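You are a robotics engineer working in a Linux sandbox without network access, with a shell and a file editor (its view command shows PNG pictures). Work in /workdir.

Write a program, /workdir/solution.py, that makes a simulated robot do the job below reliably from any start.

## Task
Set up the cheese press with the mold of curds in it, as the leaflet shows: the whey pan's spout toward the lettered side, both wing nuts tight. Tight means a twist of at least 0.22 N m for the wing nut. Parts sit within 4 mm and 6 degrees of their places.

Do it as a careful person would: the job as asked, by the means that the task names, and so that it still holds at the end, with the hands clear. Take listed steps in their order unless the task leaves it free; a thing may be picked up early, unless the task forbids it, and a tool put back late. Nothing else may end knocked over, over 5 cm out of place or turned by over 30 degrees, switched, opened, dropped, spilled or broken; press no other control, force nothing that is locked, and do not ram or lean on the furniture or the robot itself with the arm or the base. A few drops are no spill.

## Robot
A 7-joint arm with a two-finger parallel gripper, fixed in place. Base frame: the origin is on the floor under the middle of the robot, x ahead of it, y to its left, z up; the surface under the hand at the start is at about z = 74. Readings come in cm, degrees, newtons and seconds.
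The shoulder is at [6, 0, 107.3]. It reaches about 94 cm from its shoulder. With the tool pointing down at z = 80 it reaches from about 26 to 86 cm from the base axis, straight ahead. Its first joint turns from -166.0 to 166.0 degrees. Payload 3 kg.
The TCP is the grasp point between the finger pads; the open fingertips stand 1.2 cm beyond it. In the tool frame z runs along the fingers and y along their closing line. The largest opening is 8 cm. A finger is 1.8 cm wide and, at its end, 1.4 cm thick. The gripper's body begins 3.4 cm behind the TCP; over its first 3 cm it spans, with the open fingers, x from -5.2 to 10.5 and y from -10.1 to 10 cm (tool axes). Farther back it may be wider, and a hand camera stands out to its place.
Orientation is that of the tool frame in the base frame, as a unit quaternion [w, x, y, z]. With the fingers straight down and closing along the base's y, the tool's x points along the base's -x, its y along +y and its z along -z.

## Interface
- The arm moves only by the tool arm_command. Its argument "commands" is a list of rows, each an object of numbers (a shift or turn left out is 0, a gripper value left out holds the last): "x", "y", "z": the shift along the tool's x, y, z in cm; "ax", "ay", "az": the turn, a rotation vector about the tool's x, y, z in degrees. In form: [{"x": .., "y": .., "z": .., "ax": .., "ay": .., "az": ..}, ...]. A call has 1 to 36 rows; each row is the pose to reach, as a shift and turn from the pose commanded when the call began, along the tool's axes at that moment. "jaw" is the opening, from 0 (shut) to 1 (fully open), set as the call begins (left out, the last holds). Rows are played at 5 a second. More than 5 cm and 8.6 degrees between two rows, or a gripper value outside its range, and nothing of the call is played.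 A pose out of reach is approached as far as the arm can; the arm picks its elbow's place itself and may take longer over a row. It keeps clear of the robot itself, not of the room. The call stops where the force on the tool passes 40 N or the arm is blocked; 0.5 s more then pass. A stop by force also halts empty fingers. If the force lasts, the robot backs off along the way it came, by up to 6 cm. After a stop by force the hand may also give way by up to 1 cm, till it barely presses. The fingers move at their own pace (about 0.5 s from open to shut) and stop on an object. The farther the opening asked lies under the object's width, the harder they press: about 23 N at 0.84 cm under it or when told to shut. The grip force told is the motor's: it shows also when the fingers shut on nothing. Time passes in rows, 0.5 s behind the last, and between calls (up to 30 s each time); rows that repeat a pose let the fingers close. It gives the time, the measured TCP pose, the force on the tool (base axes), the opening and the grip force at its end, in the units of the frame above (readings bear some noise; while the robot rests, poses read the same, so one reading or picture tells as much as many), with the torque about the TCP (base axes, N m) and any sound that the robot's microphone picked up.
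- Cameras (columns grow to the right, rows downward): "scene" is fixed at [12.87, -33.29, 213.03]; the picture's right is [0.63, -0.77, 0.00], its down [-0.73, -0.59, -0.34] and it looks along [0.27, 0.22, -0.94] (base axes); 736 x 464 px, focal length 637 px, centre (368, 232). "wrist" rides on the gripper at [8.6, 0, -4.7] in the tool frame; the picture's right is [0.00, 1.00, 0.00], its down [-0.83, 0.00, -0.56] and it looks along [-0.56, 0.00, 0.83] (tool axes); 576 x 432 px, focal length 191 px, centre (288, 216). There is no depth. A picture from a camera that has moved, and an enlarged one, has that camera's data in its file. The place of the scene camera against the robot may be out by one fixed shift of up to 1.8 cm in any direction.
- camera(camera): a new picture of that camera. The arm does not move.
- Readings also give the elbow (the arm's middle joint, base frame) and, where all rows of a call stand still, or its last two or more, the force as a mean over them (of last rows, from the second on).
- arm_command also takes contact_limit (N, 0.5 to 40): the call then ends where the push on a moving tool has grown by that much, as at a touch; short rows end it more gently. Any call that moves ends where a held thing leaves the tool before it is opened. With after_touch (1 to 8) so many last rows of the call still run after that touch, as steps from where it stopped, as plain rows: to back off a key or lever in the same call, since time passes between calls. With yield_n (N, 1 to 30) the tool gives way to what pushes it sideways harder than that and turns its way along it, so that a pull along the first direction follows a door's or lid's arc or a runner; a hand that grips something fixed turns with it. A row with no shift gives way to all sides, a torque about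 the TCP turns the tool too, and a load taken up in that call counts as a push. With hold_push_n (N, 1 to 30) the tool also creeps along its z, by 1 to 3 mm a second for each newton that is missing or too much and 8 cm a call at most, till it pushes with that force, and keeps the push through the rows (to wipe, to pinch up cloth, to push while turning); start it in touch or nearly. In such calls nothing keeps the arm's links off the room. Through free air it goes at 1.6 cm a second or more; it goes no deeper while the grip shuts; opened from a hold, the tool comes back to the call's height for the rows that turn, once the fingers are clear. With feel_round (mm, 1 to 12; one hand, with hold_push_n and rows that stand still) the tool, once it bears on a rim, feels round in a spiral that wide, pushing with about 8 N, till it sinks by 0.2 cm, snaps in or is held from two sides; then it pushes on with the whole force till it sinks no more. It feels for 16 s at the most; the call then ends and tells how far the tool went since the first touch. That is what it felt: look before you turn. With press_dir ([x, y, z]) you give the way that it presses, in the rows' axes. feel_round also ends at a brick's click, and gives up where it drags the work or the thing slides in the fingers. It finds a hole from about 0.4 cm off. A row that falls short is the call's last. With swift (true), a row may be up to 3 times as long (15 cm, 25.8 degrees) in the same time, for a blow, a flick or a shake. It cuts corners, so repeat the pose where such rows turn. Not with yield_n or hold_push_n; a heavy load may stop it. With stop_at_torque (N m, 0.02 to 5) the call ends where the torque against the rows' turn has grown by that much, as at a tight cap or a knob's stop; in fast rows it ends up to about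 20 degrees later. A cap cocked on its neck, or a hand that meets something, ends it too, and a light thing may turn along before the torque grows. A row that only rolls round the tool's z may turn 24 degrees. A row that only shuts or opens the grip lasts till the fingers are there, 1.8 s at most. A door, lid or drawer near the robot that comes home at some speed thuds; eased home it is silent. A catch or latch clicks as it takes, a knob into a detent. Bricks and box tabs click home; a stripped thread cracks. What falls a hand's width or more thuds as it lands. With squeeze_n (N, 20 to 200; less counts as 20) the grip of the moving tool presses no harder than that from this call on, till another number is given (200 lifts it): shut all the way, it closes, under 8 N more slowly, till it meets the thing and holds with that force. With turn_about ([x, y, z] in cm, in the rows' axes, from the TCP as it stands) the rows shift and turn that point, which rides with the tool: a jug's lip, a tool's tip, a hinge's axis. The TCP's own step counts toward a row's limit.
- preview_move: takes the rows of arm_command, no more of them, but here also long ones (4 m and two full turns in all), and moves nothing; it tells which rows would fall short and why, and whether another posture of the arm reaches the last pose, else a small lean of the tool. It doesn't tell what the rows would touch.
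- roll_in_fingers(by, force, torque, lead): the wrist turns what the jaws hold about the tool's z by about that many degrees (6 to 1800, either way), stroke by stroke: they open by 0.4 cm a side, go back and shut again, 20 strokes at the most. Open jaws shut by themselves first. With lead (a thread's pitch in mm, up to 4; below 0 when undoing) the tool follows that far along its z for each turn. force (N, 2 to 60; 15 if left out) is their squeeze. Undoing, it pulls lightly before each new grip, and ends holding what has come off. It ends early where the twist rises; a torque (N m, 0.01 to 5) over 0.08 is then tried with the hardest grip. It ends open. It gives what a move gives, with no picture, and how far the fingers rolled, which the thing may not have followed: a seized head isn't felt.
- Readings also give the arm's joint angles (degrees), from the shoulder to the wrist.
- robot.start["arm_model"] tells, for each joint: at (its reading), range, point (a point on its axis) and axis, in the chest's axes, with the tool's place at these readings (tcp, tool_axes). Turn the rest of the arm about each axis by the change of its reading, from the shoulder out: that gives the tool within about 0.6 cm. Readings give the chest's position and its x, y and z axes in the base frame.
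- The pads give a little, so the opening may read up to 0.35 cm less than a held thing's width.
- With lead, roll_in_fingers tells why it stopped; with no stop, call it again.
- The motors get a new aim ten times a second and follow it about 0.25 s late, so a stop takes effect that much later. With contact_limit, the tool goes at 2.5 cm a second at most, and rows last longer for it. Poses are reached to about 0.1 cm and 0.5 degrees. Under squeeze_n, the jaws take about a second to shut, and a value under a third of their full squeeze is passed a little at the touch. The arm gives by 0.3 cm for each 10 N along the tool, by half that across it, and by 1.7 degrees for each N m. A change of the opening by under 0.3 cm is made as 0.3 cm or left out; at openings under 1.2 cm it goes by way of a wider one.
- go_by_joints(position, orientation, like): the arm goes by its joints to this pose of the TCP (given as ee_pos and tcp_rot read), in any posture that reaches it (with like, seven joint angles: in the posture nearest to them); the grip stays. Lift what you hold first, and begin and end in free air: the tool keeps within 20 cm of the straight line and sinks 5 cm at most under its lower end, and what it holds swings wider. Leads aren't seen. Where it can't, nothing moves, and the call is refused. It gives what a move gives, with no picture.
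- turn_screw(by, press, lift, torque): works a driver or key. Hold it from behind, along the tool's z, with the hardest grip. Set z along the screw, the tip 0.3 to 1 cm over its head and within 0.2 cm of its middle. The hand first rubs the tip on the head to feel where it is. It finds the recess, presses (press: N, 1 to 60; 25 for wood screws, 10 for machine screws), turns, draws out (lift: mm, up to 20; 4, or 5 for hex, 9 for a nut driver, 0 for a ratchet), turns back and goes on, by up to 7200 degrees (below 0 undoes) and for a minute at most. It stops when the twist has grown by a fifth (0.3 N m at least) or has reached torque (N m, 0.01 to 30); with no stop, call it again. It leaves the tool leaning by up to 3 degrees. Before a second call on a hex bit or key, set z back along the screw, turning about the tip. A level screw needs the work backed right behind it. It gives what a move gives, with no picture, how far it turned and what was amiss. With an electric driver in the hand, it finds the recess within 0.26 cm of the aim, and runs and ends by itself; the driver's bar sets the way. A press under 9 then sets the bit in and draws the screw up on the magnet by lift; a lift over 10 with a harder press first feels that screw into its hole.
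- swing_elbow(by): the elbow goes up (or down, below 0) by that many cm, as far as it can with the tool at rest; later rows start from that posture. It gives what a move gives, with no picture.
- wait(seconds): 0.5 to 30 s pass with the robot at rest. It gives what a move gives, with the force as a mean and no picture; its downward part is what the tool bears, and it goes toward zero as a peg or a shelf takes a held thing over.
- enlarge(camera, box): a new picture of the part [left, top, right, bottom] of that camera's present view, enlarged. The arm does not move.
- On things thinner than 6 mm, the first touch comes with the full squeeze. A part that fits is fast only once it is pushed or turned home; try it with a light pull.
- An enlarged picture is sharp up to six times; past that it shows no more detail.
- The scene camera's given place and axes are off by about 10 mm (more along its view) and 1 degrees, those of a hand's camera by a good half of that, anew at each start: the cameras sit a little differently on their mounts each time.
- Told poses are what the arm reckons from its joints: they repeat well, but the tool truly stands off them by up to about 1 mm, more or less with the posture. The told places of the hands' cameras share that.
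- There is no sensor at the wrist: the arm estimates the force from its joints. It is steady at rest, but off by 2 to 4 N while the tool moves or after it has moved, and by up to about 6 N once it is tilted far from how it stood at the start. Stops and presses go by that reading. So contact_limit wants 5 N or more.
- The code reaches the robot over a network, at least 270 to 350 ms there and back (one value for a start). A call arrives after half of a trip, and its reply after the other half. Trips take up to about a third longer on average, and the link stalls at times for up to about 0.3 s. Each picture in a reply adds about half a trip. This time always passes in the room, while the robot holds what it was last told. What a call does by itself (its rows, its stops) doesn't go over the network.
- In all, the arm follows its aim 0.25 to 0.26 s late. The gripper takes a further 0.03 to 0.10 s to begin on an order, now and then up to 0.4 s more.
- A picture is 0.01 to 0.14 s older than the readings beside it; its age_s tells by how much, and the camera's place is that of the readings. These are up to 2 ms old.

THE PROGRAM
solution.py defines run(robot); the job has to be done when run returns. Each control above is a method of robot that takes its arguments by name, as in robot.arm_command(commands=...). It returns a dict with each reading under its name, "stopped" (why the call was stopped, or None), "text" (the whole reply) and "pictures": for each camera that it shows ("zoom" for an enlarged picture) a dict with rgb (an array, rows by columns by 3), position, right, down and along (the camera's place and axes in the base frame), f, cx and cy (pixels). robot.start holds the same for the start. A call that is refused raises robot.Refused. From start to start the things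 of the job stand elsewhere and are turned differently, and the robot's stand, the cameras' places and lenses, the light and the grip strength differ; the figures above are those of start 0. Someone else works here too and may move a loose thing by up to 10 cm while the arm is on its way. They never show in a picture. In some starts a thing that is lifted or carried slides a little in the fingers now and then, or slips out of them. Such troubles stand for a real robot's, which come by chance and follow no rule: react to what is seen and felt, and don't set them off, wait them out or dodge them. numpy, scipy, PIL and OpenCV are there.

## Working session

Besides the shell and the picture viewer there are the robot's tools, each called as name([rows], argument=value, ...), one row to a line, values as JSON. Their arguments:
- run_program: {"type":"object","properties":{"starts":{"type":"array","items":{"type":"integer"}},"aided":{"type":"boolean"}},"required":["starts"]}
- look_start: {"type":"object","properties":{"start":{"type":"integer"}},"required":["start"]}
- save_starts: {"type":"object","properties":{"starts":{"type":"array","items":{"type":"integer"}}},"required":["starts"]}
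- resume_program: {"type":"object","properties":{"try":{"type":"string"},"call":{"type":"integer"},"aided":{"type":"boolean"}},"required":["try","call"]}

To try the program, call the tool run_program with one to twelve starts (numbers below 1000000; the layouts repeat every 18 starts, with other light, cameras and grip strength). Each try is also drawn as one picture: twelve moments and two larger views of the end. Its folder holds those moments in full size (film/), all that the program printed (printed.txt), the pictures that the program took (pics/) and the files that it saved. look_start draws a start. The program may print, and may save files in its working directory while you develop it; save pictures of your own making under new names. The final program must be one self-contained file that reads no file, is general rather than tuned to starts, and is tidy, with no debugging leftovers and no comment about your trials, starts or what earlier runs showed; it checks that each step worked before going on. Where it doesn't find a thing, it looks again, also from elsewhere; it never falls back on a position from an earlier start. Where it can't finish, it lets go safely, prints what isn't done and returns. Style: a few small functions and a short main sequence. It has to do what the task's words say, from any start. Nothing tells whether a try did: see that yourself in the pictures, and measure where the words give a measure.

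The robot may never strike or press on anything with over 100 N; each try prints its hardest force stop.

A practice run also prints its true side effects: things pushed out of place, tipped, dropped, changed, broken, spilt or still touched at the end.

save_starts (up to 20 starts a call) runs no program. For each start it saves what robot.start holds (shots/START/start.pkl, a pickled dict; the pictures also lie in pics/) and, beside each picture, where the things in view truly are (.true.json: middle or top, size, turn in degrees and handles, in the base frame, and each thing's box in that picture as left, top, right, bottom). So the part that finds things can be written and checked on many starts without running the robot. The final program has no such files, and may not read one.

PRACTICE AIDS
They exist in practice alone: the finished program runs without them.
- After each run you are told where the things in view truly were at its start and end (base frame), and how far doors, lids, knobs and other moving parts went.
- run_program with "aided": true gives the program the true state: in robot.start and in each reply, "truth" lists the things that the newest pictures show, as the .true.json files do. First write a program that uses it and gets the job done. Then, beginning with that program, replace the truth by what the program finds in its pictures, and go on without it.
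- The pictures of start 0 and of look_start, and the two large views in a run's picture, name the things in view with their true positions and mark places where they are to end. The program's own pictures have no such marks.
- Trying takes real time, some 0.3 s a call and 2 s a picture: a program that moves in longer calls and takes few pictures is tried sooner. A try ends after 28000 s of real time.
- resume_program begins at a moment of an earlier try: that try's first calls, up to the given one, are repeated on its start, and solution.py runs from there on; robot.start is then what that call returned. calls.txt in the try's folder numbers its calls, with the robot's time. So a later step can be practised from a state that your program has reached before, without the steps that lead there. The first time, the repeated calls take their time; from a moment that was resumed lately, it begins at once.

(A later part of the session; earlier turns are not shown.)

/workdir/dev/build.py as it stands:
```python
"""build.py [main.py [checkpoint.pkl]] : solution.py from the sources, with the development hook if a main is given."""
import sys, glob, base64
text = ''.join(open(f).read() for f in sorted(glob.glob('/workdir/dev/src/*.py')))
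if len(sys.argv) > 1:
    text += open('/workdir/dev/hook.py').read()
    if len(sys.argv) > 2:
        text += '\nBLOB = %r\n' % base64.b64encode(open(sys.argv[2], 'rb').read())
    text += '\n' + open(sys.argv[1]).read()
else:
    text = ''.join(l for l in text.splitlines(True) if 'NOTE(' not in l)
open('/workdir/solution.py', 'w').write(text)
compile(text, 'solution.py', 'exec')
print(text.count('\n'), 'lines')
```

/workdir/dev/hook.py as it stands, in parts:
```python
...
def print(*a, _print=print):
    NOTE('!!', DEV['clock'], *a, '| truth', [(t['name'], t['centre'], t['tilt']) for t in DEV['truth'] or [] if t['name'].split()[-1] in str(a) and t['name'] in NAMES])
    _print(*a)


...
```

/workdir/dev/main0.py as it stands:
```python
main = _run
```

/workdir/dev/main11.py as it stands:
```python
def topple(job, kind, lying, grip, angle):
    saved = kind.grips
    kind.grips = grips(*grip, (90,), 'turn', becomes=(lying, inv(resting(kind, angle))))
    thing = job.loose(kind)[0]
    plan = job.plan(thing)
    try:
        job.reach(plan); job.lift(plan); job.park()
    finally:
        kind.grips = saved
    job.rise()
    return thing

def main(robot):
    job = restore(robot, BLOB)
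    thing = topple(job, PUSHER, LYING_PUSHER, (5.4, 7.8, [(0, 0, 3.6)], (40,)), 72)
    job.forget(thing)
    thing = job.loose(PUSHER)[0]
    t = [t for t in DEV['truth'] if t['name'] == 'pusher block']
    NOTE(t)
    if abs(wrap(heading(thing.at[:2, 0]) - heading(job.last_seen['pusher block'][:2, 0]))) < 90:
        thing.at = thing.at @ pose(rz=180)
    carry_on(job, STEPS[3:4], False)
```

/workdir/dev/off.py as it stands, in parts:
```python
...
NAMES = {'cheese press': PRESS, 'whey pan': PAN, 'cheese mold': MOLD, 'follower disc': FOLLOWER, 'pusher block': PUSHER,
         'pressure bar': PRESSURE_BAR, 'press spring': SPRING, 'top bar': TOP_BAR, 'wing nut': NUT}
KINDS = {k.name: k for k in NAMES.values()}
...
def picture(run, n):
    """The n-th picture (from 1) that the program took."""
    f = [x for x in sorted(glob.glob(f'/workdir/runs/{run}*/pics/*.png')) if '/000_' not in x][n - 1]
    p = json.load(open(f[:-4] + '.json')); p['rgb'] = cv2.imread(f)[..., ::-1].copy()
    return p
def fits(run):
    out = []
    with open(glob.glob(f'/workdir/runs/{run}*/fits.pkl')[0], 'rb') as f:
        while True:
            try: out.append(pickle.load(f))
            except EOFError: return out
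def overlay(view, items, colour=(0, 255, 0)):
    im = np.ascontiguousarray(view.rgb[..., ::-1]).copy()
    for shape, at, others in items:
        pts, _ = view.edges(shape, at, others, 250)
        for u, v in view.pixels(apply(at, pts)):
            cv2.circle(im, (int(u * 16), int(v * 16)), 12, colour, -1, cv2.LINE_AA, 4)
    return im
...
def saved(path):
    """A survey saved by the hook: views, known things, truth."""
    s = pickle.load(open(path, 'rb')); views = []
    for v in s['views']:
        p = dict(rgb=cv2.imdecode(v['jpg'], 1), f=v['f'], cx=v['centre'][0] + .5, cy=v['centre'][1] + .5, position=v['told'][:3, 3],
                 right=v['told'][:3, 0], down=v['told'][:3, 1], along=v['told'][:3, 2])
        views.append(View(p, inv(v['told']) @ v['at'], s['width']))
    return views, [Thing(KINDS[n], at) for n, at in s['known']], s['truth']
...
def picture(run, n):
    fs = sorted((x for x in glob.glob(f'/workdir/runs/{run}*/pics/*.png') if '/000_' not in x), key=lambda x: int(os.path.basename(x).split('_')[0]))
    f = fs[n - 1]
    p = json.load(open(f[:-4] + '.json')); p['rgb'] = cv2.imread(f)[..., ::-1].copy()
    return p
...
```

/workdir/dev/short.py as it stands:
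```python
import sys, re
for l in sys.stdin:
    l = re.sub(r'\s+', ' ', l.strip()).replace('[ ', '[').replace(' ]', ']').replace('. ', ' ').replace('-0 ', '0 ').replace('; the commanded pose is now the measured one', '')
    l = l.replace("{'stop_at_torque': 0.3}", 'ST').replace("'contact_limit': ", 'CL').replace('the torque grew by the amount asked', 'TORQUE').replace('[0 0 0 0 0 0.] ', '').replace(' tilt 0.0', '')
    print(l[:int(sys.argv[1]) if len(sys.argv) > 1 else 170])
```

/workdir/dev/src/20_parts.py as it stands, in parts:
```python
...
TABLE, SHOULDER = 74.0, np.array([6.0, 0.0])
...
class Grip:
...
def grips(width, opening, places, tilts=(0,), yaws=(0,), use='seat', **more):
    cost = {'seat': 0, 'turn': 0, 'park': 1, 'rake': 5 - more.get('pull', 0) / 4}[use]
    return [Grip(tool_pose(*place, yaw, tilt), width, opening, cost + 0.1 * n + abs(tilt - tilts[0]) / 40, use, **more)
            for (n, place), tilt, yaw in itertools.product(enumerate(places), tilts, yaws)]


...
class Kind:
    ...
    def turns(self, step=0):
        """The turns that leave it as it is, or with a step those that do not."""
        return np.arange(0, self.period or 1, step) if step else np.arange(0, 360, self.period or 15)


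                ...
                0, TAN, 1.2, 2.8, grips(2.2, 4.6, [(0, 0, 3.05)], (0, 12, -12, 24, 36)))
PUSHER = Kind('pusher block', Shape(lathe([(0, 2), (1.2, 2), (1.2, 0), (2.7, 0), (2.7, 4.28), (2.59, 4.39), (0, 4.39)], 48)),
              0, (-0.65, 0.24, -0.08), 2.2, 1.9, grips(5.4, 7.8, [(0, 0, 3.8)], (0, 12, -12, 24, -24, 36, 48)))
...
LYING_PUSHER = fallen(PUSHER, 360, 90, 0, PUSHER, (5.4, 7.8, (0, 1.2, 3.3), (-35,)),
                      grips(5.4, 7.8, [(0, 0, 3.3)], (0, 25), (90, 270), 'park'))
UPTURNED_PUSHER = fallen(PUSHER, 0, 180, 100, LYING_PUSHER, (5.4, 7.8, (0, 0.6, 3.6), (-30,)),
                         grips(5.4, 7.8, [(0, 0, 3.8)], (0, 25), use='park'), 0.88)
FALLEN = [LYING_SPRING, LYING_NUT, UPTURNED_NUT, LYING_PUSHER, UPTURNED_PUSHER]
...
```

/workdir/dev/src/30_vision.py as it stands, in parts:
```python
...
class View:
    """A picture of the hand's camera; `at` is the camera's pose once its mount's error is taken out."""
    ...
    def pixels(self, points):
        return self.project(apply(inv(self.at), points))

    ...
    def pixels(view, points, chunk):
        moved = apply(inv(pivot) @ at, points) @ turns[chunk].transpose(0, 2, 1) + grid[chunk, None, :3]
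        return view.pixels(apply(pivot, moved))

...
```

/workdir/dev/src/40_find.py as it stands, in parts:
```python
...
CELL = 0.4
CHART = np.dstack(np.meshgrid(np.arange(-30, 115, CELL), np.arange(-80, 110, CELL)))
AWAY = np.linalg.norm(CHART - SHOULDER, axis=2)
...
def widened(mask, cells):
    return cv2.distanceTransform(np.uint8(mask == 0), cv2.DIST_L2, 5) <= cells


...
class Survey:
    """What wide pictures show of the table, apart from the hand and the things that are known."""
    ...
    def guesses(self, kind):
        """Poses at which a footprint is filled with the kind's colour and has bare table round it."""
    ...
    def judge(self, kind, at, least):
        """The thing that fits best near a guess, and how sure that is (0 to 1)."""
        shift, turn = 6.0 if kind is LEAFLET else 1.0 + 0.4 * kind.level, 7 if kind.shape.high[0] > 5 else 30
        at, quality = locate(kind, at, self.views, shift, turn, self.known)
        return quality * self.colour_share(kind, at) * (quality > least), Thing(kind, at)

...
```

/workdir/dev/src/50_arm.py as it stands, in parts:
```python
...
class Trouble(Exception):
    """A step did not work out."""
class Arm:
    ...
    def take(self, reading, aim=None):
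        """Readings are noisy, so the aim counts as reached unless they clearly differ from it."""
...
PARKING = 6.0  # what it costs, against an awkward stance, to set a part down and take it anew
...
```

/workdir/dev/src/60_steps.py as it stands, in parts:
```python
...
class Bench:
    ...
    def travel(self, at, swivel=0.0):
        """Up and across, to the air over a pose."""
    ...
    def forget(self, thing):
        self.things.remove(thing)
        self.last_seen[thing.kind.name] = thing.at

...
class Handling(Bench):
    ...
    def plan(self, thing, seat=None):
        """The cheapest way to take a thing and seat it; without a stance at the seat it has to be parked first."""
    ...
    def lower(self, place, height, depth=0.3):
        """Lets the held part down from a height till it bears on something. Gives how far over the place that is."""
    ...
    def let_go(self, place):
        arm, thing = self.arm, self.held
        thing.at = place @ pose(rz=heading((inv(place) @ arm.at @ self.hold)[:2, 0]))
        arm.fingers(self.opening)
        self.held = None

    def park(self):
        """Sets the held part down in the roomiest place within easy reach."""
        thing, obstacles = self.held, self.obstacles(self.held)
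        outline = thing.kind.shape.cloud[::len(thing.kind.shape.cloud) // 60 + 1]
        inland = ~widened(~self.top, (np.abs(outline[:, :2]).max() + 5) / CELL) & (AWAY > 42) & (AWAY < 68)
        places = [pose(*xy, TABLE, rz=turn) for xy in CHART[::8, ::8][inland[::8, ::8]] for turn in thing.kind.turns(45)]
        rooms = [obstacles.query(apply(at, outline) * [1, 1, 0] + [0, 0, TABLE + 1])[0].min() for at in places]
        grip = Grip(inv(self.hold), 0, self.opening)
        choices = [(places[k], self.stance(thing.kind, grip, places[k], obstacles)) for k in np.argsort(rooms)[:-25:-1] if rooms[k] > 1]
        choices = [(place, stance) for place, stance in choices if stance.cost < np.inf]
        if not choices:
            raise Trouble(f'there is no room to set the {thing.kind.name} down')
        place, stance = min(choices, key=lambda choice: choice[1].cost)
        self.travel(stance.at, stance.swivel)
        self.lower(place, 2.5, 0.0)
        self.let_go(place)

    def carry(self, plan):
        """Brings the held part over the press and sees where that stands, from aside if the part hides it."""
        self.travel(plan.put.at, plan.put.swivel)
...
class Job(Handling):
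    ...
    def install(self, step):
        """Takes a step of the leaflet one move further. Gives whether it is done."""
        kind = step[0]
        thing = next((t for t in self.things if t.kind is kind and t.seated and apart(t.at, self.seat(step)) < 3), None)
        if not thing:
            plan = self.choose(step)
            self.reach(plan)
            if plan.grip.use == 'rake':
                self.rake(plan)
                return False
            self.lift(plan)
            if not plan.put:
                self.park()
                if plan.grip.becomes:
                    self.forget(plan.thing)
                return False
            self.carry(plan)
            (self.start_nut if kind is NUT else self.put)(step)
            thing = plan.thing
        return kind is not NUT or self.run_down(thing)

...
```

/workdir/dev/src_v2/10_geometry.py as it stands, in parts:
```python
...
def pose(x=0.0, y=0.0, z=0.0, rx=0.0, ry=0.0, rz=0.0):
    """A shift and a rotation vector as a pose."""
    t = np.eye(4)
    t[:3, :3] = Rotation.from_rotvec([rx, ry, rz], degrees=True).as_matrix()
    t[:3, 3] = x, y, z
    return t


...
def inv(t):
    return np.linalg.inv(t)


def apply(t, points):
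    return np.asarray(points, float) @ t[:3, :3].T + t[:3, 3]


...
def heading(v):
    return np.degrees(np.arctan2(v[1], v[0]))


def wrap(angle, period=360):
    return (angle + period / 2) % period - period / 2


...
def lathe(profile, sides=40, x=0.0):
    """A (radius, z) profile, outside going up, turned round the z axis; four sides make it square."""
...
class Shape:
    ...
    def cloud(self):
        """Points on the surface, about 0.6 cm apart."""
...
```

```bash
cd /workdir; python3 - <<'E'
p='dev/src/60_steps.py'; s=open(p).read()
a=s.index('    def park(self):'); b=s.index('        self.travel(stance.at, stance.swivel)\n        self.lower(place, 2.5')
s=s[:a]+'''    def park(self):
        """Sets the held part down in a roomy place, where and how it is easy to take again."""
        kind, obstacles = self.held.kind, self.obstacles(self.held)
        outline = kind.shape.cloud[::len(kind.shape.cloud) // 60 + 1]
        inland = ~widened(~self.top, (np.abs(outline[:, :2]).max() + 5) / CELL) & (AWAY > 42) & (AWAY < 68)
        places = [pose(*xy, TABLE, rz=turn) for xy in CHART[::8, ::8][inland[::8, ::8]] for turn in kind.turns(45)]
        rooms = [obstacles.query(apply(at, outline) * [1, 1, 0] + [0, 0, TABLE + 1])[0].min() for at in places]
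        best, place, stance = np.inf, None, None
        for n, k in enumerate(np.argsort(rooms)[:-150:-1]):
            if rooms[k] < 1 or n >= 24 and best < PARKING:
                break
            now, later = (self.stance(kind, grip, places[k], obstacles) for grip in (Grip(inv(self.hold), 0, self.opening), kind.grips[0]))
            if now.cost + min(later.cost, PARKING) < best:
                best, place, stance = now.cost + min(later.cost, PARKING), places[k], now
        if not stance:
            raise Trouble(f'there is no room to set the {kind.name} down')
'''+s[b:]
open(p,'w').write(s)
E
python3 dev/build.py dev/main11.py runs/025_start48/cp_put3.pkl
```

```text
1608 lines
```

resume_program(try="025_start48", call=134, aided=true)

```text
start 48: the program ran to its end; ended at 1900 s after 871 calls; force stops 0; side effects: none; picture: runs/032_start48/film.png
truly, at the start (base frame, cm): cheese press middle [34.8, 45.7, 85.5], turned -133.0 degrees; whey pan middle [13.4, 57.4, 75.0], turned -167.0 degrees; cheese mold middle [47.5, 23.9, 78.1], turned -86.0 degrees; follower disc middle [57.8, 6.8, 75.6], turned -37.0 degrees; pusher block middle [2.3, 71.3, 76.2], turned 71.0 degrees; pressure bar middle [23.2, 72.9, 74.9], turned -46.0 degrees; press spring middle [55.1, 32.8, 75.7], turned 77.0 degrees; press spring middle [46.6, 41.0, 75.7], turned -156.0 degrees; top bar middle [48.0, 65.5, 74.8], turned 135.0 degrees; wing nut middle [36.6, 29.8, 75.2], turned -123.0 degrees; wing nut middle [53.3, 44.9, 75.2], turned 155.0 degrees; leaflet middle [78.3, 46.5, 87.3], turned -44.0 degrees
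truly, at the end (base frame, cm): cheese press middle [34.8, 45.7, 85.5], turned -133.0 degrees; whey pan middle [33.4, 47.1, 78.4], turned -132.0 degrees; cheese mold middle [34.8, 46.1, 81.9], turned -54.0 degrees; follower disc middle [34.8, 46.2, 84.8], turned 11.0 degrees; pusher block middle [-1.3, 67.1, 76.2], turned 16.0 degrees; pressure bar middle [23.2, 72.9, 74.9], turned -46.0 degrees; press spring middle [55.1, 32.8, 75.7], turned 77.0 degrees; press spring middle [46.6, 41.0, 75.7], turned -156.0 degrees; top bar middle [48.0, 65.5, 74.8], turned 135.0 degrees; wing nut middle [36.6, 29.8, 75.2], turned -123.0 degrees; wing nut middle [53.3, 44.9, 75.2], turned 155.0 degrees
Again: the pusher block does not go into its place.
Again: the pusher block is not where it was.
Again: the pusher block does not go into its place.
Again: the pusher block does not go into its place.
Again: the pusher block does not go into its place.
Again: the pusher block does not go into its place.
Again: the pusher block does not go into its place.
Again: the pusher block does not go into its place.
Again: the pusher block does not go into its place.
Again: the pusher block does not go into its place.
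Again: the pusher block does not go into its place.
Again: the pusher block does not go into its place.
Again: the pusher block does not go into its place.
Again: the pusher block does not go into its place.
Not done: the pusher block is not in its place.
```

```bash
cd /workdir; grep -v "^   #" runs/032_start48/log.txt | grep -v "cheese press q\|pressure bar\|SURVEY\|recover" | awk '!s[$2$3$4]++ || !/fit/' | sed -n '5,60p' | python3 dev/short.py 120
```

```text
> park
> seek pusher block
FIND pusher block LYING3 [63.08 8.24] 134 err 0.09 TRUE [([63.0, 8.2, 76.7], 92)] 0
[{'name': 'pusher block', 'centre': [63.0, 8.2, 76.7], 'size': [5.4, 5.4, 4.4], 'yaw': -42.0, 'tilt': 92, 'foot_top_z': 
> reach pusher block g2 park cost 7.0 sw 0
fit p12 pusher block q 0.45 at [63.07 8.26 74.] moved [-0.02 -0.08 0 0 0 -0.47] err [0.07 0.06 1.1] 0.0 true tilt 92
fit p13 pusher block q 0.62 at [63.18 8.3 74.] moved [-0.05 0.01 0 0 0 -1.23] err [0.18 0.1 1.1] -0.0 true tilt 92
fit p14 pusher block q 0.6 at [63.21 8.33 77.06] tilt 1.14 moved [0.02 0 -0.06 0.01 -1.14 0.27] err [0.11 0.13 1.16] -0.
> park
> reach pusher block g0 turn cost 6.4 sw 0
fit p15 pusher block q 0.88 at [56.31 6.31 74.] moved [0 -0.01 0 0 0 -0.61] err [0.11 0.01 1.1] 0.0 true tilt 92
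fit p16 pusher block q 0.94 at [56.39 6.32 74.] moved [-0.01 -0.02 0 0 0 -0.52] err [0.19 0.02 1.1] -0.0 true tilt 92
fit p17 pusher block q 0.89 at [56.38 6.33 77.01] tilt 0.12 moved [-0.02 0 0 0.01 0.12 0.] err [0.18 0.03 1.21] 0.0 true
> park
> seek pusher block
FIND pusher block [59.72 9.67] 0 err 0.21 TRUE [([59.6, 9.5, 76.2], 180)] 0
> reach pusher block g0 seat cost 0.0 sw 0
fit p25 pusher block q 0.77 at [59.7 9.65 74.] moved [0.03 0.01 0 0 0 -0.] err [0.1 0.15 0.] 0.0 true tilt 180
fit p26 pusher block q 0.59 at [59.78 9.66 74.] moved [0.03 0.03 0 0 0 -0.] err [0.18 0.16 0.] 0.0 true tilt 180
fit p27 pusher block q 0.89 at [59.64 9.64 77.13] tilt 0.38 moved [0.11 0.05 -0.13 -0.12 0.36 -0.1] err [0.04 0.04 0.13]
fit p28 pusher block q 0.92 at [34.68 45.86 103.01] tilt 0.88 moved [-0.04 -0.01 0.02 0.33 0.28 -0.06] err [0.08 0.06 0.
> put
fit p31 pusher block q 0.9 at [34.54 46.01 88.06]8 moved [0 0 -0.02 0.02 0.22 -0.12] err [0.14 0.11 0.16] -0.0 true tilt
seat pusher block 1.97
fit p33 pusher block q 0.89 at [34.65 45.88 88.02] tilt 0.27 moved [0 0.02 0.01 -0.01 0.2 -0.1] err [0.05 0.08 0.12] -0.
seat pusher block 1.96
fit p35 pusher block q 0.9 at [34.66 46 88.01] tilt 0.19 moved [0 0 0.01 -0.04 0.37 -0.08] err [0.16 0.1 0.11] -0.0 true
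seat pusher block 1.92
fit p37 pusher block q 0.9 at [34.66 45.98 88.02] tilt 0.46 moved [-0.01 0 0 -0.07 0.36 -0.1] err [0.16 0.08 0.12] 0.0 t
seat pusher block 1.94
fit p39 pusher block q 0.9 at [34.67 46.03 88.] tilt 0.4 moved [0 0 0 0 0.37 -0.12] err [0.07 0.13 0.1] -0.0 true tilt 1
seat pusher block 1.94
fit p41 pusher block q 0.88 at [34.59 46.01 88.01] tilt 0.54 moved [0 0 0.01 -0.06 0.42 -0.1] err [0.09 0.11 0.11] 0.0 t
seat pusher block 1.94
!! 540.3 Again: the pusher block does not go into its place | truth [('pusher block', [34.7, 45.8, 89.6], 180)]
> park
> reach pusher block g0 seat cost 0.0 sw 0
fit p42 pusher block q 0.75 at [59.79 9.8 74.] moved [0.03 0.01 0 0 0 0.] err [0.09 0.1 0.] 0.0 true tilt 180
fit p43 pusher block q 0.53 at [59.9 9.86 74.] moved [-0.02 0 0 0 0 0.] err [0.2 0.16 0.] 0.0 true tilt 180
!! 582.2 Again: the pusher block is not where it was | truth [('pusher block', [59.7, 9.7, 76.2], 180)]
> seek pusher block
FIND pusher block [59.77 9.8] 0 err 0.12 TRUE [([59.7, 9.7, 76.2], 180)] 0
> reach pusher block g1 seat cost 0.3 sw 0
fit p51 pusher block q 0.71 at [59.79 9.82 74.] moved [-0.02 0 0 0 0 0.] err [0.09 0.12 0.] -0.0 true tilt 180
fit p52 pusher block q 0.63 at [59.83 9.85 74.] moved [-0.05 0.01 0 0 0 0.] err [0.13 0.15 0.] -0.0 true tilt 180
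fit p53 pusher block q 0.91 at [59.72 9.74 77.19] tilt 0.45 moved [0.17 -0.01 -0.16 -0.16 0.42 -0.03] err [0.02 0.04 0.0
fit p54 pusher block q 0.93 at [34.56 45.96 103.02] tilt 0.37 moved [0.02 0.04 0.01 -0.14 -0.3 0.08] err [0.06 0.16 0.12
> put
fit p57 pusher block q 0.93 at [34.66 46.03 88.05] tilt 0.67 moved [0.01 0 -0.01 0.14 -0.32 0.08] err [0.16 0.13 0.15] -
seat pusher block 2.0
fit p59 pusher block q 0.92 at [34.63 46.02 87.99] tilt 0.29 moved [0.01 0 -0.01 -0.11 -0.15 0.04] err [0.13 0.12 0.09] 
seat pusher block 1.95
fit p61 pusher block q 0.91 at [34.63 46.03 87.99] tilt 0.45 moved [0 0 -0.04 0.11 -0.1 0.09] err [0.13 0.13 0.09] 0.0 t
seat pusher block 1.98
fit p63 pusher block q 0.9 at [34.63 46.01 88.02] tilt 0.33 moved [0 0 0.01 -0.01 0.08 0.06] err [0.13 0.11 0.12] 0.0 tr
seat pusher block 1.96
```

```bash
cd /workdir; python3 - <<'E'
exec(open('dev/off.py').read())
r='032_start48'
F=fits(r)
ims=[]
for n in (25,26,27,15,16):
    f=[f for f in F if f['n']==n][0]
    v=View(picture(r,n+1),f['mount'],f['width'])
    ims.append(cv2.resize(overlay(v,[(UPTURNED_PUSHER.shape if n>20 else LYING_PUSHER.shape,f['at'],())]),(432,324)))
v,k,t=saved(f'runs/{r}/sv2.pkl')
c=v[0].pixels(np.array([59.6,9.5,76.2]))
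ims.append(cv2.resize(cv2.getRectSubPix(np.ascontiguousarray(v[0].rgb[...,::-1]),(200,150),tuple(map(float,c))),(432,324),interpolation=cv2.INTER_CUBIC))
cv2.imwrite('dev/a.png',np.vstack([np.hstack(ims[:3]),np.hstack(ims[3:])]))
E
```

```text
(no output)
```

View /workdir/dev/a.png

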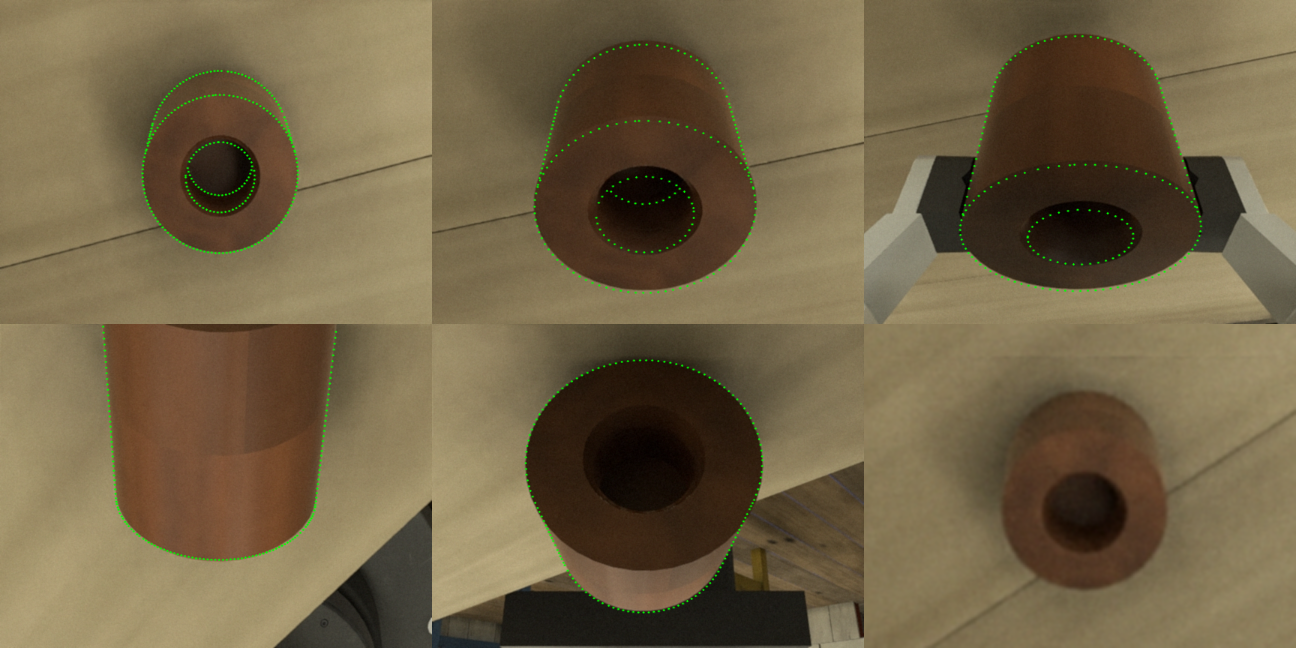

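```bash
cd /workdir; python3 - <<'E'
p='dev/src/20_parts.py'; s=open(p).read()
s=s.replace("lathe([(0, 2), (1.2, 2), (1.2, 0), (2.7, 0), (2.7, 4.28)","lathe([(0, 3), (1.41, 0), (2.66, 0), (2.7, 0.04), (2.7, 4.28)")
s=s.replace("use='park'), 0.88)","use='park'), 0.87)")
open(p,'w').write(s)
E
cat > dev/t14.py <<'E'
"""t14.py name sv.pkl... : scores of the rest poses in saved seeks."""
exec(open('/workdir/dev/off.py').read())
kind=KINDS[sys.argv[1]]
for p in sys.argv[2:]:
    v,k,t=saved(p); s=Survey(v,k)
    tr=[(x['centre'],x['tilt']) for x in t if NAMES.get(x['name']) is kind][-1:]
    for value,at in s.guesses(kind)[:2]:
        out=[]
        for o in [kind]+[f for f in FALLEN if f.name==kind.name]:
            r=sorted(((s.judge(o,at@pose(rz=turn),.3)) for turn in (o.turns(45) if o is not kind else [0])),key=lambda x:-x[0])
            other=[x[0] for x in r if abs(wrap(heading(x[1].at[:2,0])-heading(r[0][1].at[:2,0])))>150]
            out.append(f"{r[0][0]:.2f}({max(other+[0]):.2f})")
        print(p[5:],round(value,2),at[:2,3],*out,tr)
E
python3 dev/t14.py "pusher block" runs/032_start48/sv[1-3].pkl runs/031_start48/sv[1-3].pkl runs/030_start48/sv1.pkl;  python3 dev/t14.py spring runs/030_start48/sv[2-3].pkl runs/028_start48/sv[1-6].pkl
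```

```text
032_start48/sv1.pkl 0.7 [63.6  8.4] 0.00(0.00) 0.36(0.27) 0.00(0.00) [([63.0, 8.2, 76.7], 92)]
032_start48/sv2.pkl 0.73 [60.   9.6] 0.56(0.00) 0.20(0.00) 0.62(0.00) [([59.6, 9.5, 76.2], 180)]
032_start48/sv3.pkl 0.73 [60.4 10. ] 0.55(0.00) 0.20(0.00) 0.60(0.00) [([34.7, 45.8, 105.2], 180)]
031_start48/sv1.pkl 0.7 [64.   8.8] 0.00(0.00) 0.39(0.28) 0.00(0.00) [([63.5, 8.7, 76.7], 92)]
031_start48/sv2.pkl 0.71 [61.6 11.2] 0.00(0.00) 0.41(0.33) 0.00(0.00) [([61.2, 10.9, 76.7], 92)]
031_start48/sv3.pkl 0.89 [60.4  3.6] 0.65(0.00) 0.22(0.00) 0.53(0.00) [([59.6, 3.2, 76.2], 0)]
030_start48/sv1.pkl 0.7 [63.6  8.8] 0.00(0.00) 0.40(0.31) 0.00(0.00) [([63.3, 8.5, 76.7], 92)]
030_start48/sv2.pkl 0.7 [ 8.8 66. ] 0.38(0.00) 0.35(0.00) [([8.4, 66.3, 75.0], 90)]
030_start48/sv2.pkl 0.36 [66.8 66.4] 0.00(0.00) 0.24(0.00) [([8.4, 66.3, 75.0], 90)]
030_start48/sv3.pkl 0.72 [ 8.4 66. ] 0.30(0.00) 0.48(0.00) [([8.4, 66.3, 75.0], 90)]
030_start48/sv3.pkl 0.35 [66.8 66.4] 0.00(0.00) 0.26(0.00) [([8.4, 66.3, 75.0], 90)]
028_start48/sv1.pkl 0.88 [54.8 33.2] 0.75(0.00) 0.25(0.00) [([46.6, 41.0, 75.7], 0)]
028_start48/sv1.pkl 0.36 [ 72.4 -10.8] 0.00(0.00) 0.01(0.00) [([46.6, 41.0, 75.7], 0)]
028_start48/sv2.pkl 0.75 [47.6 21.6] 0.48(0.00) 0.24(0.16) [([47.5, 21.4, 75.7], 0)]
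028_start48/sv2.pkl 0.32 [40.4 95.6] 0.00(0.00) 0.05(0.00) [([47.5, 21.4, 75.7], 0)]
028_start48/sv3.pkl 0.85 [46.  24.8] 0.80(0.00) 0.22(0.16) [([45.8, 24.6, 75.7], 0)]
028_start48/sv4.pkl 0.31 [83.2 -0.4] 0.00(0.00) 0.31(0.00) [([25.8, 7.9, 1.0], 90)]
028_start48/sv4.pkl 0.31 [86.8  3.2] 0.00(0.00) 0.00(0.00) [([25.8, 7.9, 1.0], 90)]
028_start48/sv6.pkl 0.72 [68. 64.] 0.00(0.00) 0.45(0.00) [([40.9, 52.7, 92.5], 0)]
028_start48/sv6.pkl 0.62 [64.8 61.6] 0.00(0.00) 0.30(0.00) [([40.9, 52.7, 92.5], 0)]
```

```bash
cd /workdir; python3 - <<'E'
p='dev/src/60_steps.py'; s=open(p).read()
s=s.replace("""                if plan.grip.becomes:
                    self.forget(plan.thing)
""","")
s=s.replace('''        """Sets the held part down in a roomy place, where and how it is easy to take again."""
        kind, obstacles = self.held.kind, self.obstacles(self.held)
''','''        """Sets the held part down where it has room and is easy to take. One that has had a fall is then looked at anew."""
        thing, kind, obstacles = self.held, self.held.kind, self.obstacles(self.held)
''')
s=s.replace("""        self.lower(place, 2.5, 0.0)
        self.let_go(place)
""","""        self.lower(place, 2.5, 0.0)
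        self.let_go(place)
        if kind.name in self.last_seen:
            self.forget(thing)
""")
open(p,'w').write(s)
E
cp -r dev/src dev/src_v3; python3 dev/build.py dev/main0.py; df -h /workdir | tail -1; du -sh runs
```

```text
1585 lines
/dev/vda        252G  4.5G   77G   6% /
2.8G	runs
```

run_program(starts=[54,55,57,59,60,61,63,64,65,67,71], aided=true)

```text
start 54: the program ran to its end; ended at 1157 s after 547 calls; force stops 0; side effects: none; picture: runs/033_start54/film.png
truly, at the start (base frame, cm): cheese press middle [47.3, 4.0, 85.5], turned -90.0 degrees; whey pan middle [39.8, 31.8, 75.0], turned 33.0 degrees; cheese mold middle [41.9, -18.3, 78.1], turned -29.0 degrees; follower disc middle [40.5, -40.3, 75.6], turned 78.0 degrees; pusher block middle [45.0, 49.0, 76.2], turned 13.0 degrees; pressure bar middle [54.7, 34.6, 74.9], turned -88.0 degrees; press spring middle [34.7, -7.1, 75.7], turned 166.0 degrees; press spring middle [59.7, -9.7, 75.7], turned -70.0 degrees; top bar middle [62.1, 27.2, 74.8], turned -97.0 degrees; wing nut middle [61.0, -21.9, 75.2], turned 139.0 degrees; wing nut middle [58.8, -32.3, 75.2], turned -102.0 degrees; leaflet middle [80.7, -20.7, 87.3], turned -88.0 degrees
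truly, at the end (base frame, cm): cheese press middle [47.3, 4.0, 85.5], turned -90.0 degrees; whey pan middle [45.3, 4.1, 78.4], turned -90.0 degrees; cheese mold middle [47.0, 4.1, 81.9], turned 17.0 degrees; follower disc middle [47.1, 4.0, 84.8], turned 158.0 degrees; pusher block middle [47.1, 4.1, 86.8], turned -33.0 degrees; pressure bar middle [47.0, 3.9, 89.9], turned -90.0 degrees; press spring middle [47.0, -5.5, 92.5], turned 151.0 degrees; top bar middle [47.0, 4.0, 95.0], turned -90.0 degrees; wing nut middle [47.0, -5.5, 97.0], turned 39.0 degrees; wing nut middle [47.0, 13.5, 97.0], turned -50.0 degrees
Again: the follower disc is not where it was.
Again: the arm did not arrive (stopped in row 4: the held thing left the tool; the commanded pose is now the measured one).
The press is set up and both wing nuts are tight.

start 55: the program ran to its end; ended at 1247 s after 588 calls; force stops 0; side effects: none; picture: runs/033_start55/film.png
truly, at the start (base frame, cm): cheese press middle [36.8, 40.2, 85.5], turned 114.0 degrees; whey pan middle [8.3, 52.9, 75.0], turned -37.0 degrees; cheese mold middle [59.9, 2.0, 78.1], turned -78.0 degrees; follower disc middle [66.6, 23.0, 75.6], turned -134.0 degrees; pusher block middle [2.7, 70.4, 76.2], turned -10.0 degrees; pressure bar middle [14.6, 72.9, 74.9], turned 139.0 degrees; press spring middle [59.3, 31.2, 75.7], turned 116.0 degrees; press spring middle [78.1, 28.3, 75.7], turned 149.0 degrees; top bar middle [37.4, 67.0, 74.8], turned 149.0 degrees; wing nut middle [54.6, 50.8, 75.2], turned 83.0 degrees; wing nut middle [61.9, 37.0, 75.2], turned 87.0 degrees
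truly, at the end (base frame, cm): cheese press middle [36.8, 40.2, 85.5], turned 113.0 degrees; whey pan middle [38.6, 41.0, 78.4], turned 113.0 degrees; cheese mold middle [37.0, 40.3, 81.8], turned 80.0 degrees; follower disc middle [37.0, 40.4, 84.8], turned -111.0 degrees; pusher block middle [37.0, 40.4, 86.7], turned -66.0 degrees; pressure bar middle [37.0, 40.3, 89.8], turned 113.0 degrees; press spring middle [33.1, 48.9, 92.4], turned 148.0 degrees; press spring middle [40.7, 31.8, 92.4], turned 175.0 degrees; top bar middle [36.9, 40.3, 94.9], turned 114.0 degrees; wing nut middle [33.3, 49.0, 96.9], turned 147.0 degrees; wing nut middle [40.8, 31.6, 96.9], turned -140.0 degrees
Again: the mold is not where it was.
The press is set up and both wing nuts are tight.

start 57: the program ran to its end; ended at 1226 s after 533 calls; force stops 0; side effects: none; picture: runs/033_start57/film.png
truly, at the start (base frame, cm): cheese press middle [22.3, 41.4, 85.5], turned -37.0 degrees; whey pan middle [7.9, 59.4, 75.0], turned -48.0 degrees; cheese mold middle [40.3, 24.9, 78.1], turned 115.0 degrees; follower disc middle [56.0, 16.5, 75.6], turned -11.0 degrees; pusher block middle [0.9, 73.4, 76.2], turned -33.0 degrees; pressure bar middle [12.1, 73.2, 74.9], turned -42.0 degrees; press spring middle [24.5, 60.4, 75.7], turned 139.0 degrees; press spring middle [38.0, 64.2, 75.7], turned 95.0 degrees; top bar middle [27.8, 77.9, 74.8], turned -48.0 degrees; wing nut middle [66.8, 21.4, 75.2], turned 25.0 degrees; wing nut middle [53.3, 36.6, 75.2], turned 126.0 degrees
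truly, at the end (base frame, cm): cheese press middle [22.3, 41.5, 85.5], turned -37.0 degrees; whey pan middle [21.1, 40.0, 78.4], turned -37.0 degrees; cheese mold middle [22.1, 41.3, 81.8], turned 154.0 degrees; follower disc middle [22.2, 41.4, 84.8], turned 42.0 degrees; pusher block middle [22.1, 41.5, 86.7], turned -70.0 degrees; pressure bar middle [22.1, 41.3, 89.8], turned -37.0 degrees; press spring middle [29.7, 35.6, 92.4], turned 118.0 degrees; press spring middle [14.6, 47.0, 92.4], turned 59.0 degrees; top bar middle [22.1, 41.4, 94.9], turned 143.0 degrees; wing nut middle [29.7, 35.5, 96.9], turned -39.0 degrees; wing nut middle [14.5, 47.0, 96.9], turned -103.0 degrees
The press is set up and both wing nuts are tight.

start 59: the program ran to its end; ended at 1328 s after 605 calls; force stops 0; side effects: none; picture: runs/033_start59/film.png
truly, at the start (base frame, cm): cheese press middle [35.6, 46.6, 85.5], turned -68.0 degrees; whey pan middle [7.5, 64.4, 75.0], turned 160.0 degrees; cheese mold middle [49.3, 23.2, 78.1], turned -50.0 degrees; follower disc middle [56.4, 11.3, 75.6], turned -22.0 degrees; pusher block middle [-0.1, 76.0, 76.2], turned 41.0 degrees; pressure bar middle [19.3, 73.9, 74.9], turned -50.0 degrees; press spring middle [28.6, 29.2, 75.7], turned 98.0 degrees; press spring middle [42.7, 61.8, 75.7], turned 136.0 degrees; top bar middle [36.0, 78.4, 74.8], turned -22.0 degrees; wing nut middle [60.3, 27.8, 75.2], turned -53.0 degrees; wing nut middle [59.9, 37.5, 75.2], turned 63.0 degrees
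truly, at the end (base frame, cm): cheese press middle [35.6, 46.6, 85.5], turned -67.0 degrees; whey pan middle [33.8, 45.8, 78.4], turned -68.0 degrees; cheese mold middle [35.4, 46.6, 81.8], turned -26.0 degrees; follower disc middle [35.5, 46.5, 84.8], turned 19.0 degrees; pusher block middle [35.4, 46.6, 86.7], turned 4.0 degrees; pressure bar middle [35.4, 46.6, 89.8], turned -68.0 degrees; press spring middle [31.9, 55.2, 92.4], turned 116.0 degrees; press spring middle [39.0, 37.9, 92.4], turned 160.0 degrees; top bar middle [35.4, 46.6, 94.9], turned -67.0 degrees; wing nut middle [31.7, 55.3, 96.9], turned 62.0 degrees; wing nut middle [39.0, 37.7, 96.9], turned 129.0 degrees
Again: the follower disc is not where it was.
Again: the arm did not arrive (stopped in row 10: the held thing left the tool; the commanded pose is now the measured one).
Again: the arm did not arrive (stopped in row 6: the held thing left the tool; the commanded pose is now the measured one).
The press is set up and both wing nuts are tight.

start 60: the program ran to its end; ended at 1204 s after 554 calls; force stops 0; side effects: none; picture: runs/033_start60/film.png
truly, at the start (base frame, cm): cheese press middle [50.2, -6.4, 85.5], turned -17.0 degrees; whey pan middle [38.5, 24.6, 75.0], turned -83.0 degrees; cheese mold middle [37.1, -45.4, 78.1], turned -97.0 degrees; follower disc middle [54.2, -36.6, 75.6], turned 52.0 degrees; pusher block middle [45.7, 43.2, 76.2], turned 133.0 degrees; pressure bar middle [53.4, 25.2, 74.9], turned -77.0 degrees; press spring middle [32.5, -20.9, 75.7], turned 66.0 degrees; press spring middle [65.6, -33.6, 75.7], turned 168.0 degrees; top bar middle [64.0, 25.9, 74.8], turned 81.0 degrees; wing nut middle [38.7, -23.6,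 75.2], turned 65.0 degrees; wing nut middle [52.4, -23.1, 75.2], turned -160.0 degrees
truly, at the end (base frame, cm): cheese press middle [50.2, -6.4, 85.5], turned -17.0 degrees; whey pan middle [49.7, -8.2, 78.4], turned -16.0 degrees; cheese mold middle [50.2, -6.6, 81.8], turned -68.0 degrees; follower disc middle [50.3, -6.6, 84.8], turned 80.0 degrees; pusher block middle [50.3, -6.6, 86.7], turned 71.0 degrees; pressure bar middle [50.2, -6.6, 89.8], turned 163.0 degrees; top bar middle [50.3, -6.5, 94.9], turned -17.0 degrees; wing nut middle [41.1, -3.9, 96.9], turned 171.0 degrees; wing nut middle [59.3, -9.4, 96.9], turned 77.0 degrees
Again: the mold is not where it was.
The press is set up and both wing nuts are tight.

start 61: the program ran to its end; ended at 1686 s after 1033 calls; force stops 0; side effects: none; picture: runs/033_start61/film.png
truly, at the start (base frame, cm): cheese press middle [40.0, 41.8, 85.5], turned -50.0 degrees; whey pan middle [14.8, 55.0, 75.0], turned 60.0 degrees; cheese mold middle [60.5, 21.9, 78.1], turned -128.0 degrees; follower disc middle [65.6, 2.4, 75.6], turned -101.0 degrees; pusher block middle [43.5, 76.2, 76.2], turned 148.0 degrees; pressure bar middle [15.7, 74.1, 74.9], turned -52.0 degrees; press spring middle [57.9, 42.9, 75.7], turned -58.0 degrees; press spring middle [71.1, 12.2, 75.7], turned 57.0 degrees; top bar middle [30.7, 70.5, 74.8], turned -48.0 degrees; wing nut middle [59.5, 51.2, 75.2], turned 35.0 degrees; wing nut middle [75.9, 15.5, 75.2], turned -170.0 degrees
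truly, at the end (base frame, cm): cheese press middle [40.0, 41.8, 85.5], turned -50.0 degrees; whey pan middle [41.2, 42.8, 78.9], turned 131.0 degrees; cheese mold middle [60.5, 21.9, 78.1], turned -128.0 degrees; follower disc middle [65.6, 2.4, 75.6], turned -101.0 degrees; pusher block middle [43.5, 76.2, 76.2], turned 148.0 degrees; pressure bar middle [15.7, 74.1, 74.9], turned -52.0 degrees; press spring middle [57.9, 42.9, 75.7], turned -58.0 degrees; press spring middle [71.1, 12.2, 75.7], turned 57.0 degrees; top bar middle [30.7, 70.5, 74.8], turned -48.0 degrees; wing nut middle [59.5, 51.2, 75.2], turned 35.0 degrees; wing nut middle [75.9, 15.5, 75.2], turned -170.0 degrees
Again: the whey pan is not where it was.
Again: the whey pan is not to be seen.
Again: the whey pan is not to be seen.
Again: the whey pan is not to be seen.
Again: the whey pan is not to be seen.
Again: the whey pan is not to be seen.
Again: the whey pan is not to be seen.
Again: the whey pan is not to be seen.
Again: the whey pan is not to be seen.
Again: the whey pan is not to be seen.
Again: the whey pan is not to be seen.
Again: the whey pan is not to be seen.
Again: the whey pan is not to be seen.
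Again: the whey pan is not to be seen.
Again: the whey pan is not to be seen.
Again: the whey pan is not to be seen.
Not done: the whey pan is not in its place.

start 63: the program ran to its end; ended at 1181 s after 541 calls; force stops 0; side effects: none; picture: runs/033_start63/film.png
truly, at the start (base frame, cm): cheese press middle [55.6, -3.8, 85.5], turned 51.0 degrees; whey pan middle [45.0, 22.4, 75.0], turned -84.0 degrees; cheese mold middle [38.7, -31.6, 78.1], turned -151.0 degrees; follower disc middle [58.4, -31.7, 75.6], turned -80.0 degrees; pusher block middle [43.7, 38.1, 76.2], turned 134.0 degrees; pressure bar middle [60.0, 27.7, 74.9], turned -92.0 degrees; press spring middle [35.7, -19.2, 75.7], turned -19.0 degrees; press spring middle [51.9, -44.5, 75.7], turned 22.0 degrees; top bar middle [68.5, 25.2, 74.8], turned 101.0 degrees; wing nut middle [78.8, 8.1, 75.2], turned 42.0 degrees; wing nut middle [68.2, -29.1, 75.2], turned -78.0 degrees
truly, at the end (base frame, cm): cheese press middle [55.6, -3.8, 85.5], turned 51.0 degrees; whey pan middle [57.1, -5.0, 78.4], turned 51.0 degrees; cheese mold middle [55.8, -4.0, 81.8], turned -73.0 degrees; follower disc middle [55.8, -4.0, 84.8], turned -44.0 degrees; pusher block middle [55.9, -4.0, 86.7], turned 95.0 degrees; pressure bar middle [55.8, -3.9, 89.8], turned -129.0 degrees; press spring middle [49.8, -11.1, 92.4], turned 5.0 degrees; press spring middle [61.7, 3.3, 92.4], turned 72.0 degrees; top bar middle [55.8, -3.8, 94.9], turned 51.0 degrees; wing nut middle [61.8, 3.4, 96.9], turned 0.0 degrees; wing nut middle [49.8, -11.4, 96.9], turned 12.0 degrees
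Again: the mold is not where it was.
The press is set up and both wing nuts are tight.

start 64: the program ran to its end; ended at 1211 s after 569 calls; force stops 0; side effects: none; picture: runs/033_start64/film.png
truly, at the start (base frame, cm): cheese press middle [59.4, 1.7, 85.5], turned -106.0 degrees; whey pan middle [53.6, 35.0, 75.0], turned 139.0 degrees; cheese mold middle [53.4, -30.8, 78.1], turned -32.0 degrees; follower disc middle [75.8, -41.8, 75.6], turned 156.0 degrees; pusher block middle [88.2, 28.0, 76.2], turned -16.0 degrees; pressure bar middle [71.2, 40.4, 74.9], turned 92.0 degrees; press spring middle [79.7, -28.9, 75.7], turned 111.0 degrees; press spring middle [77.2, -7.3, 75.7], turned 132.0 degrees; top bar middle [85.2, 7.7, 74.8], turned -124.0 degrees; wing nut middle [56.4, -48.6, 75.2], turned 110.0 degrees; wing nut middle [51.8, -18.6, 75.2], turned 117.0 degrees
truly, at the end (base frame, cm): cheese press middle [59.4, 1.7, 85.5], turned -106.0 degrees; whey pan middle [57.7, 2.2, 78.4], turned -106.0 degrees; cheese mold middle [59.2, 1.8, 81.8], turned 30.0 degrees; follower disc middle [59.3, 1.7, 84.8], turned -145.0 degrees; pusher block middle [59.3, 1.7, 86.7], turned 150.0 degrees; pressure bar middle [59.1, 1.8, 89.8], turned -105.0 degrees; press spring middle [61.7, 10.7, 92.4], turned 140.0 degrees; press spring middle [56.7, -7.2, 92.4], turned -150.0 degrees; top bar middle [59.1, 1.9, 94.9], turned 74.0 degrees; wing nut middle [56.6, -7.3, 96.9], turned 169.0 degrees; wing nut middle [61.8, 10.9, 96.9], turned 98.0 degrees
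Again: the spring is not between the fingers.
Again: the spring cannot be reached.
The press is set up and both wing nuts are tight.

start 65: the program ran to its end; ended at 1192 s after 565 calls; force stops 0; side effects: none; picture: runs/033_start65/film.png
truly, at the start (base frame, cm): cheese press middle [45.1, 50.7, 85.5], turned -144.0 degrees; whey pan middle [18.3, 58.5, 75.0], turned -101.0 degrees; cheese mold middle [52.6, 31.4, 78.1], turned -147.0 degrees; follower disc middle [60.8, 9.2, 75.6], turned -36.0 degrees; pusher block middle [8.9, 71.7, 76.2], turned 66.0 degrees; pressure bar middle [21.3, 78.8, 74.9], turned -48.0 degrees; press spring middle [66.6, 23.9, 75.7], turned 178.0 degrees; press spring middle [63.1, 42.4, 75.7], turned 119.0 degrees; top bar middle [34.5, 75.4, 74.8], turned -49.0 degrees; wing nut middle [33.5, 64.7, 75.2], turned 8.0 degrees; wing nut middle [68.4, 46.5, 75.2], turned 140.0 degrees
truly, at the end (base frame, cm): cheese press middle [45.1, 50.7, 85.5], turned -144.0 degrees; whey pan middle [44.1, 52.3, 78.4], turned -144.0 degrees; cheese mold middle [45.0, 51.0, 81.8], turned -171.0 degrees; follower disc middle [45.1, 51.0, 84.8], turned 0.0 degrees; pusher block middle [45.1, 51.0, 86.7], turned 27.0 degrees; pressure bar middle [44.9, 51.0, 89.8], turned 36.0 degrees; top bar middle [44.9, 51.0, 94.9], turned 36.0 degrees; wing nut middle [52.7, 56.5, 96.9], turned -47.0 degrees; wing nut middle [37.2, 45.4, 96.9], turned -127.0 degrees
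Again: the mold is not where it was.
The press is set up and both wing nuts are tight.

start 67: the program ran to its end; ended at 1229 s after 570 calls; force stops 0; side effects: none; picture: runs/033_start67/film.png
truly, at the start (base frame, cm): cheese press middle [47.2, 1.0, 85.5], turned -87.0 degrees; whey pan middle [42.0, 28.0, 75.0], turned -6.0 degrees; cheese mold middle [37.5, -23.9, 78.1], turned -121.0 degrees; follower disc middle [51.2, -43.2, 75.6], turned 68.0 degrees; pusher block middle [64.7, 24.7, 76.2], turned -112.0 degrees; pressure bar middle [55.6, 28.0, 74.9], turned -90.0 degrees; press spring middle [63.5, -2.4, 75.7], turned 110.0 degrees; press spring middle [61.6, -25.0, 75.7], turned -109.0 degrees; top bar middle [53.7, 49.7, 74.8], turned 7.0 degrees; wing nut middle [61.1, -20.0, 75.2], turned 11.0 degrees; wing nut middle [55.0, -29.0, 75.2], turned -85.0 degrees
truly, at the end (base frame, cm): cheese press middle [47.2, 1.0, 85.5], turned -87.0 degrees; whey pan middle [45.3, 0.8, 78.4], turned -87.0 degrees; cheese mold middle [47.0, 1.0, 81.8], turned -41.0 degrees; follower disc middle [47.1, 0.9, 84.8], turned 147.0 degrees; pusher block middle [47.1, 0.9, 86.7], turned -124.0 degrees; pressure bar middle [47.0, 0.9, 89.8], turned -86.0 degrees; press spring middle [46.4, 10.3, 92.4], turned 128.0 degrees; press spring middle [47.4, -8.5, 92.4], turned -105.0 degrees; top bar middle [47.1, 1.0, 94.9], turned 93.0 degrees; wing nut middle [47.5, -8.5, 96.9], turned 74.0 degrees; wing nut middle [46.5, 10.5, 96.9], turned 11.0 degrees
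The press is set up and both wing nuts are tight.

start 71: the program ran to its end; ended at 1419 s after 689 calls; force stops 0; side effects: none; picture: runs/033_start71/film.png
truly, at the start (base frame, cm): cheese press middle [44.8, 3.9, 85.5], turned 92.0 degrees; whey pan middle [36.9, 28.8, 75.0], turned 76.0 degrees; cheese mold middle [57.8, -23.1, 78.1], turned 90.0 degrees; follower disc middle [52.7, -44.7, 75.6], turned -94.0 degrees; pusher block middle [47.7, 41.8, 76.2], turned 112.0 degrees; pressure bar middle [71.6, 15.8, 74.9], turned 11.0 degrees; press spring middle [66.8, -15.8, 75.7], turned 80.0 degrees; press spring middle [67.0, -30.3, 75.7], turned 41.0 degrees; top bar middle [60.3, 31.1, 74.8], turned -13.0 degrees; wing nut middle [38.5, -25.8, 75.2], turned 85.0 degrees; wing nut middle [39.7, -44.8, 75.2], turned -167.0 degrees
truly, at the end (base frame, cm): cheese press middle [44.7, 3.9, 85.5], turned 91.0 degrees; whey pan middle [46.6, 4.0, 78.4], turned 92.0 degrees; cheese mold middle [45.0, 4.0, 81.8], turned -128.0 degrees; follower disc middle [45.0, 4.0, 84.8], turned -17.0 degrees; pusher block middle [45.0, 4.1, 86.7], turned 84.0 degrees; pressure bar middle [44.9, 3.9, 89.8], turned -89.0 degrees; top bar middle [45.1, 4.0, 94.9], turned 91.0 degrees; wing nut middle [45.2, -5.6, 96.9], turned 75.0 degrees; wing nut middle [44.8, 13.4, 96.9], turned 12.0 degrees
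Again: the arm did not arrive (stopped in row 7: the held thing left the tool; the commanded pose is now the measured one).
Again: the arm did not arrive (stopped in row 6: the held thing left the tool; the commanded pose is now the measured one).
Again: the mold is not where it was.
Again: the arm did not arrive (stopped in row 3: the held thing left the tool; the commanded pose is now the measured one).
Again: the arm did not arrive (stopped in row 5: the held thing left the tool; the commanded pose is now the measured one).
Again: the arm did not arrive (stopped in row 8: the held thing left the tool; the commanded pose is now the measured one).
Again: the wing nut is not where it was.
The press is set up and both wing nuts are tight.
```

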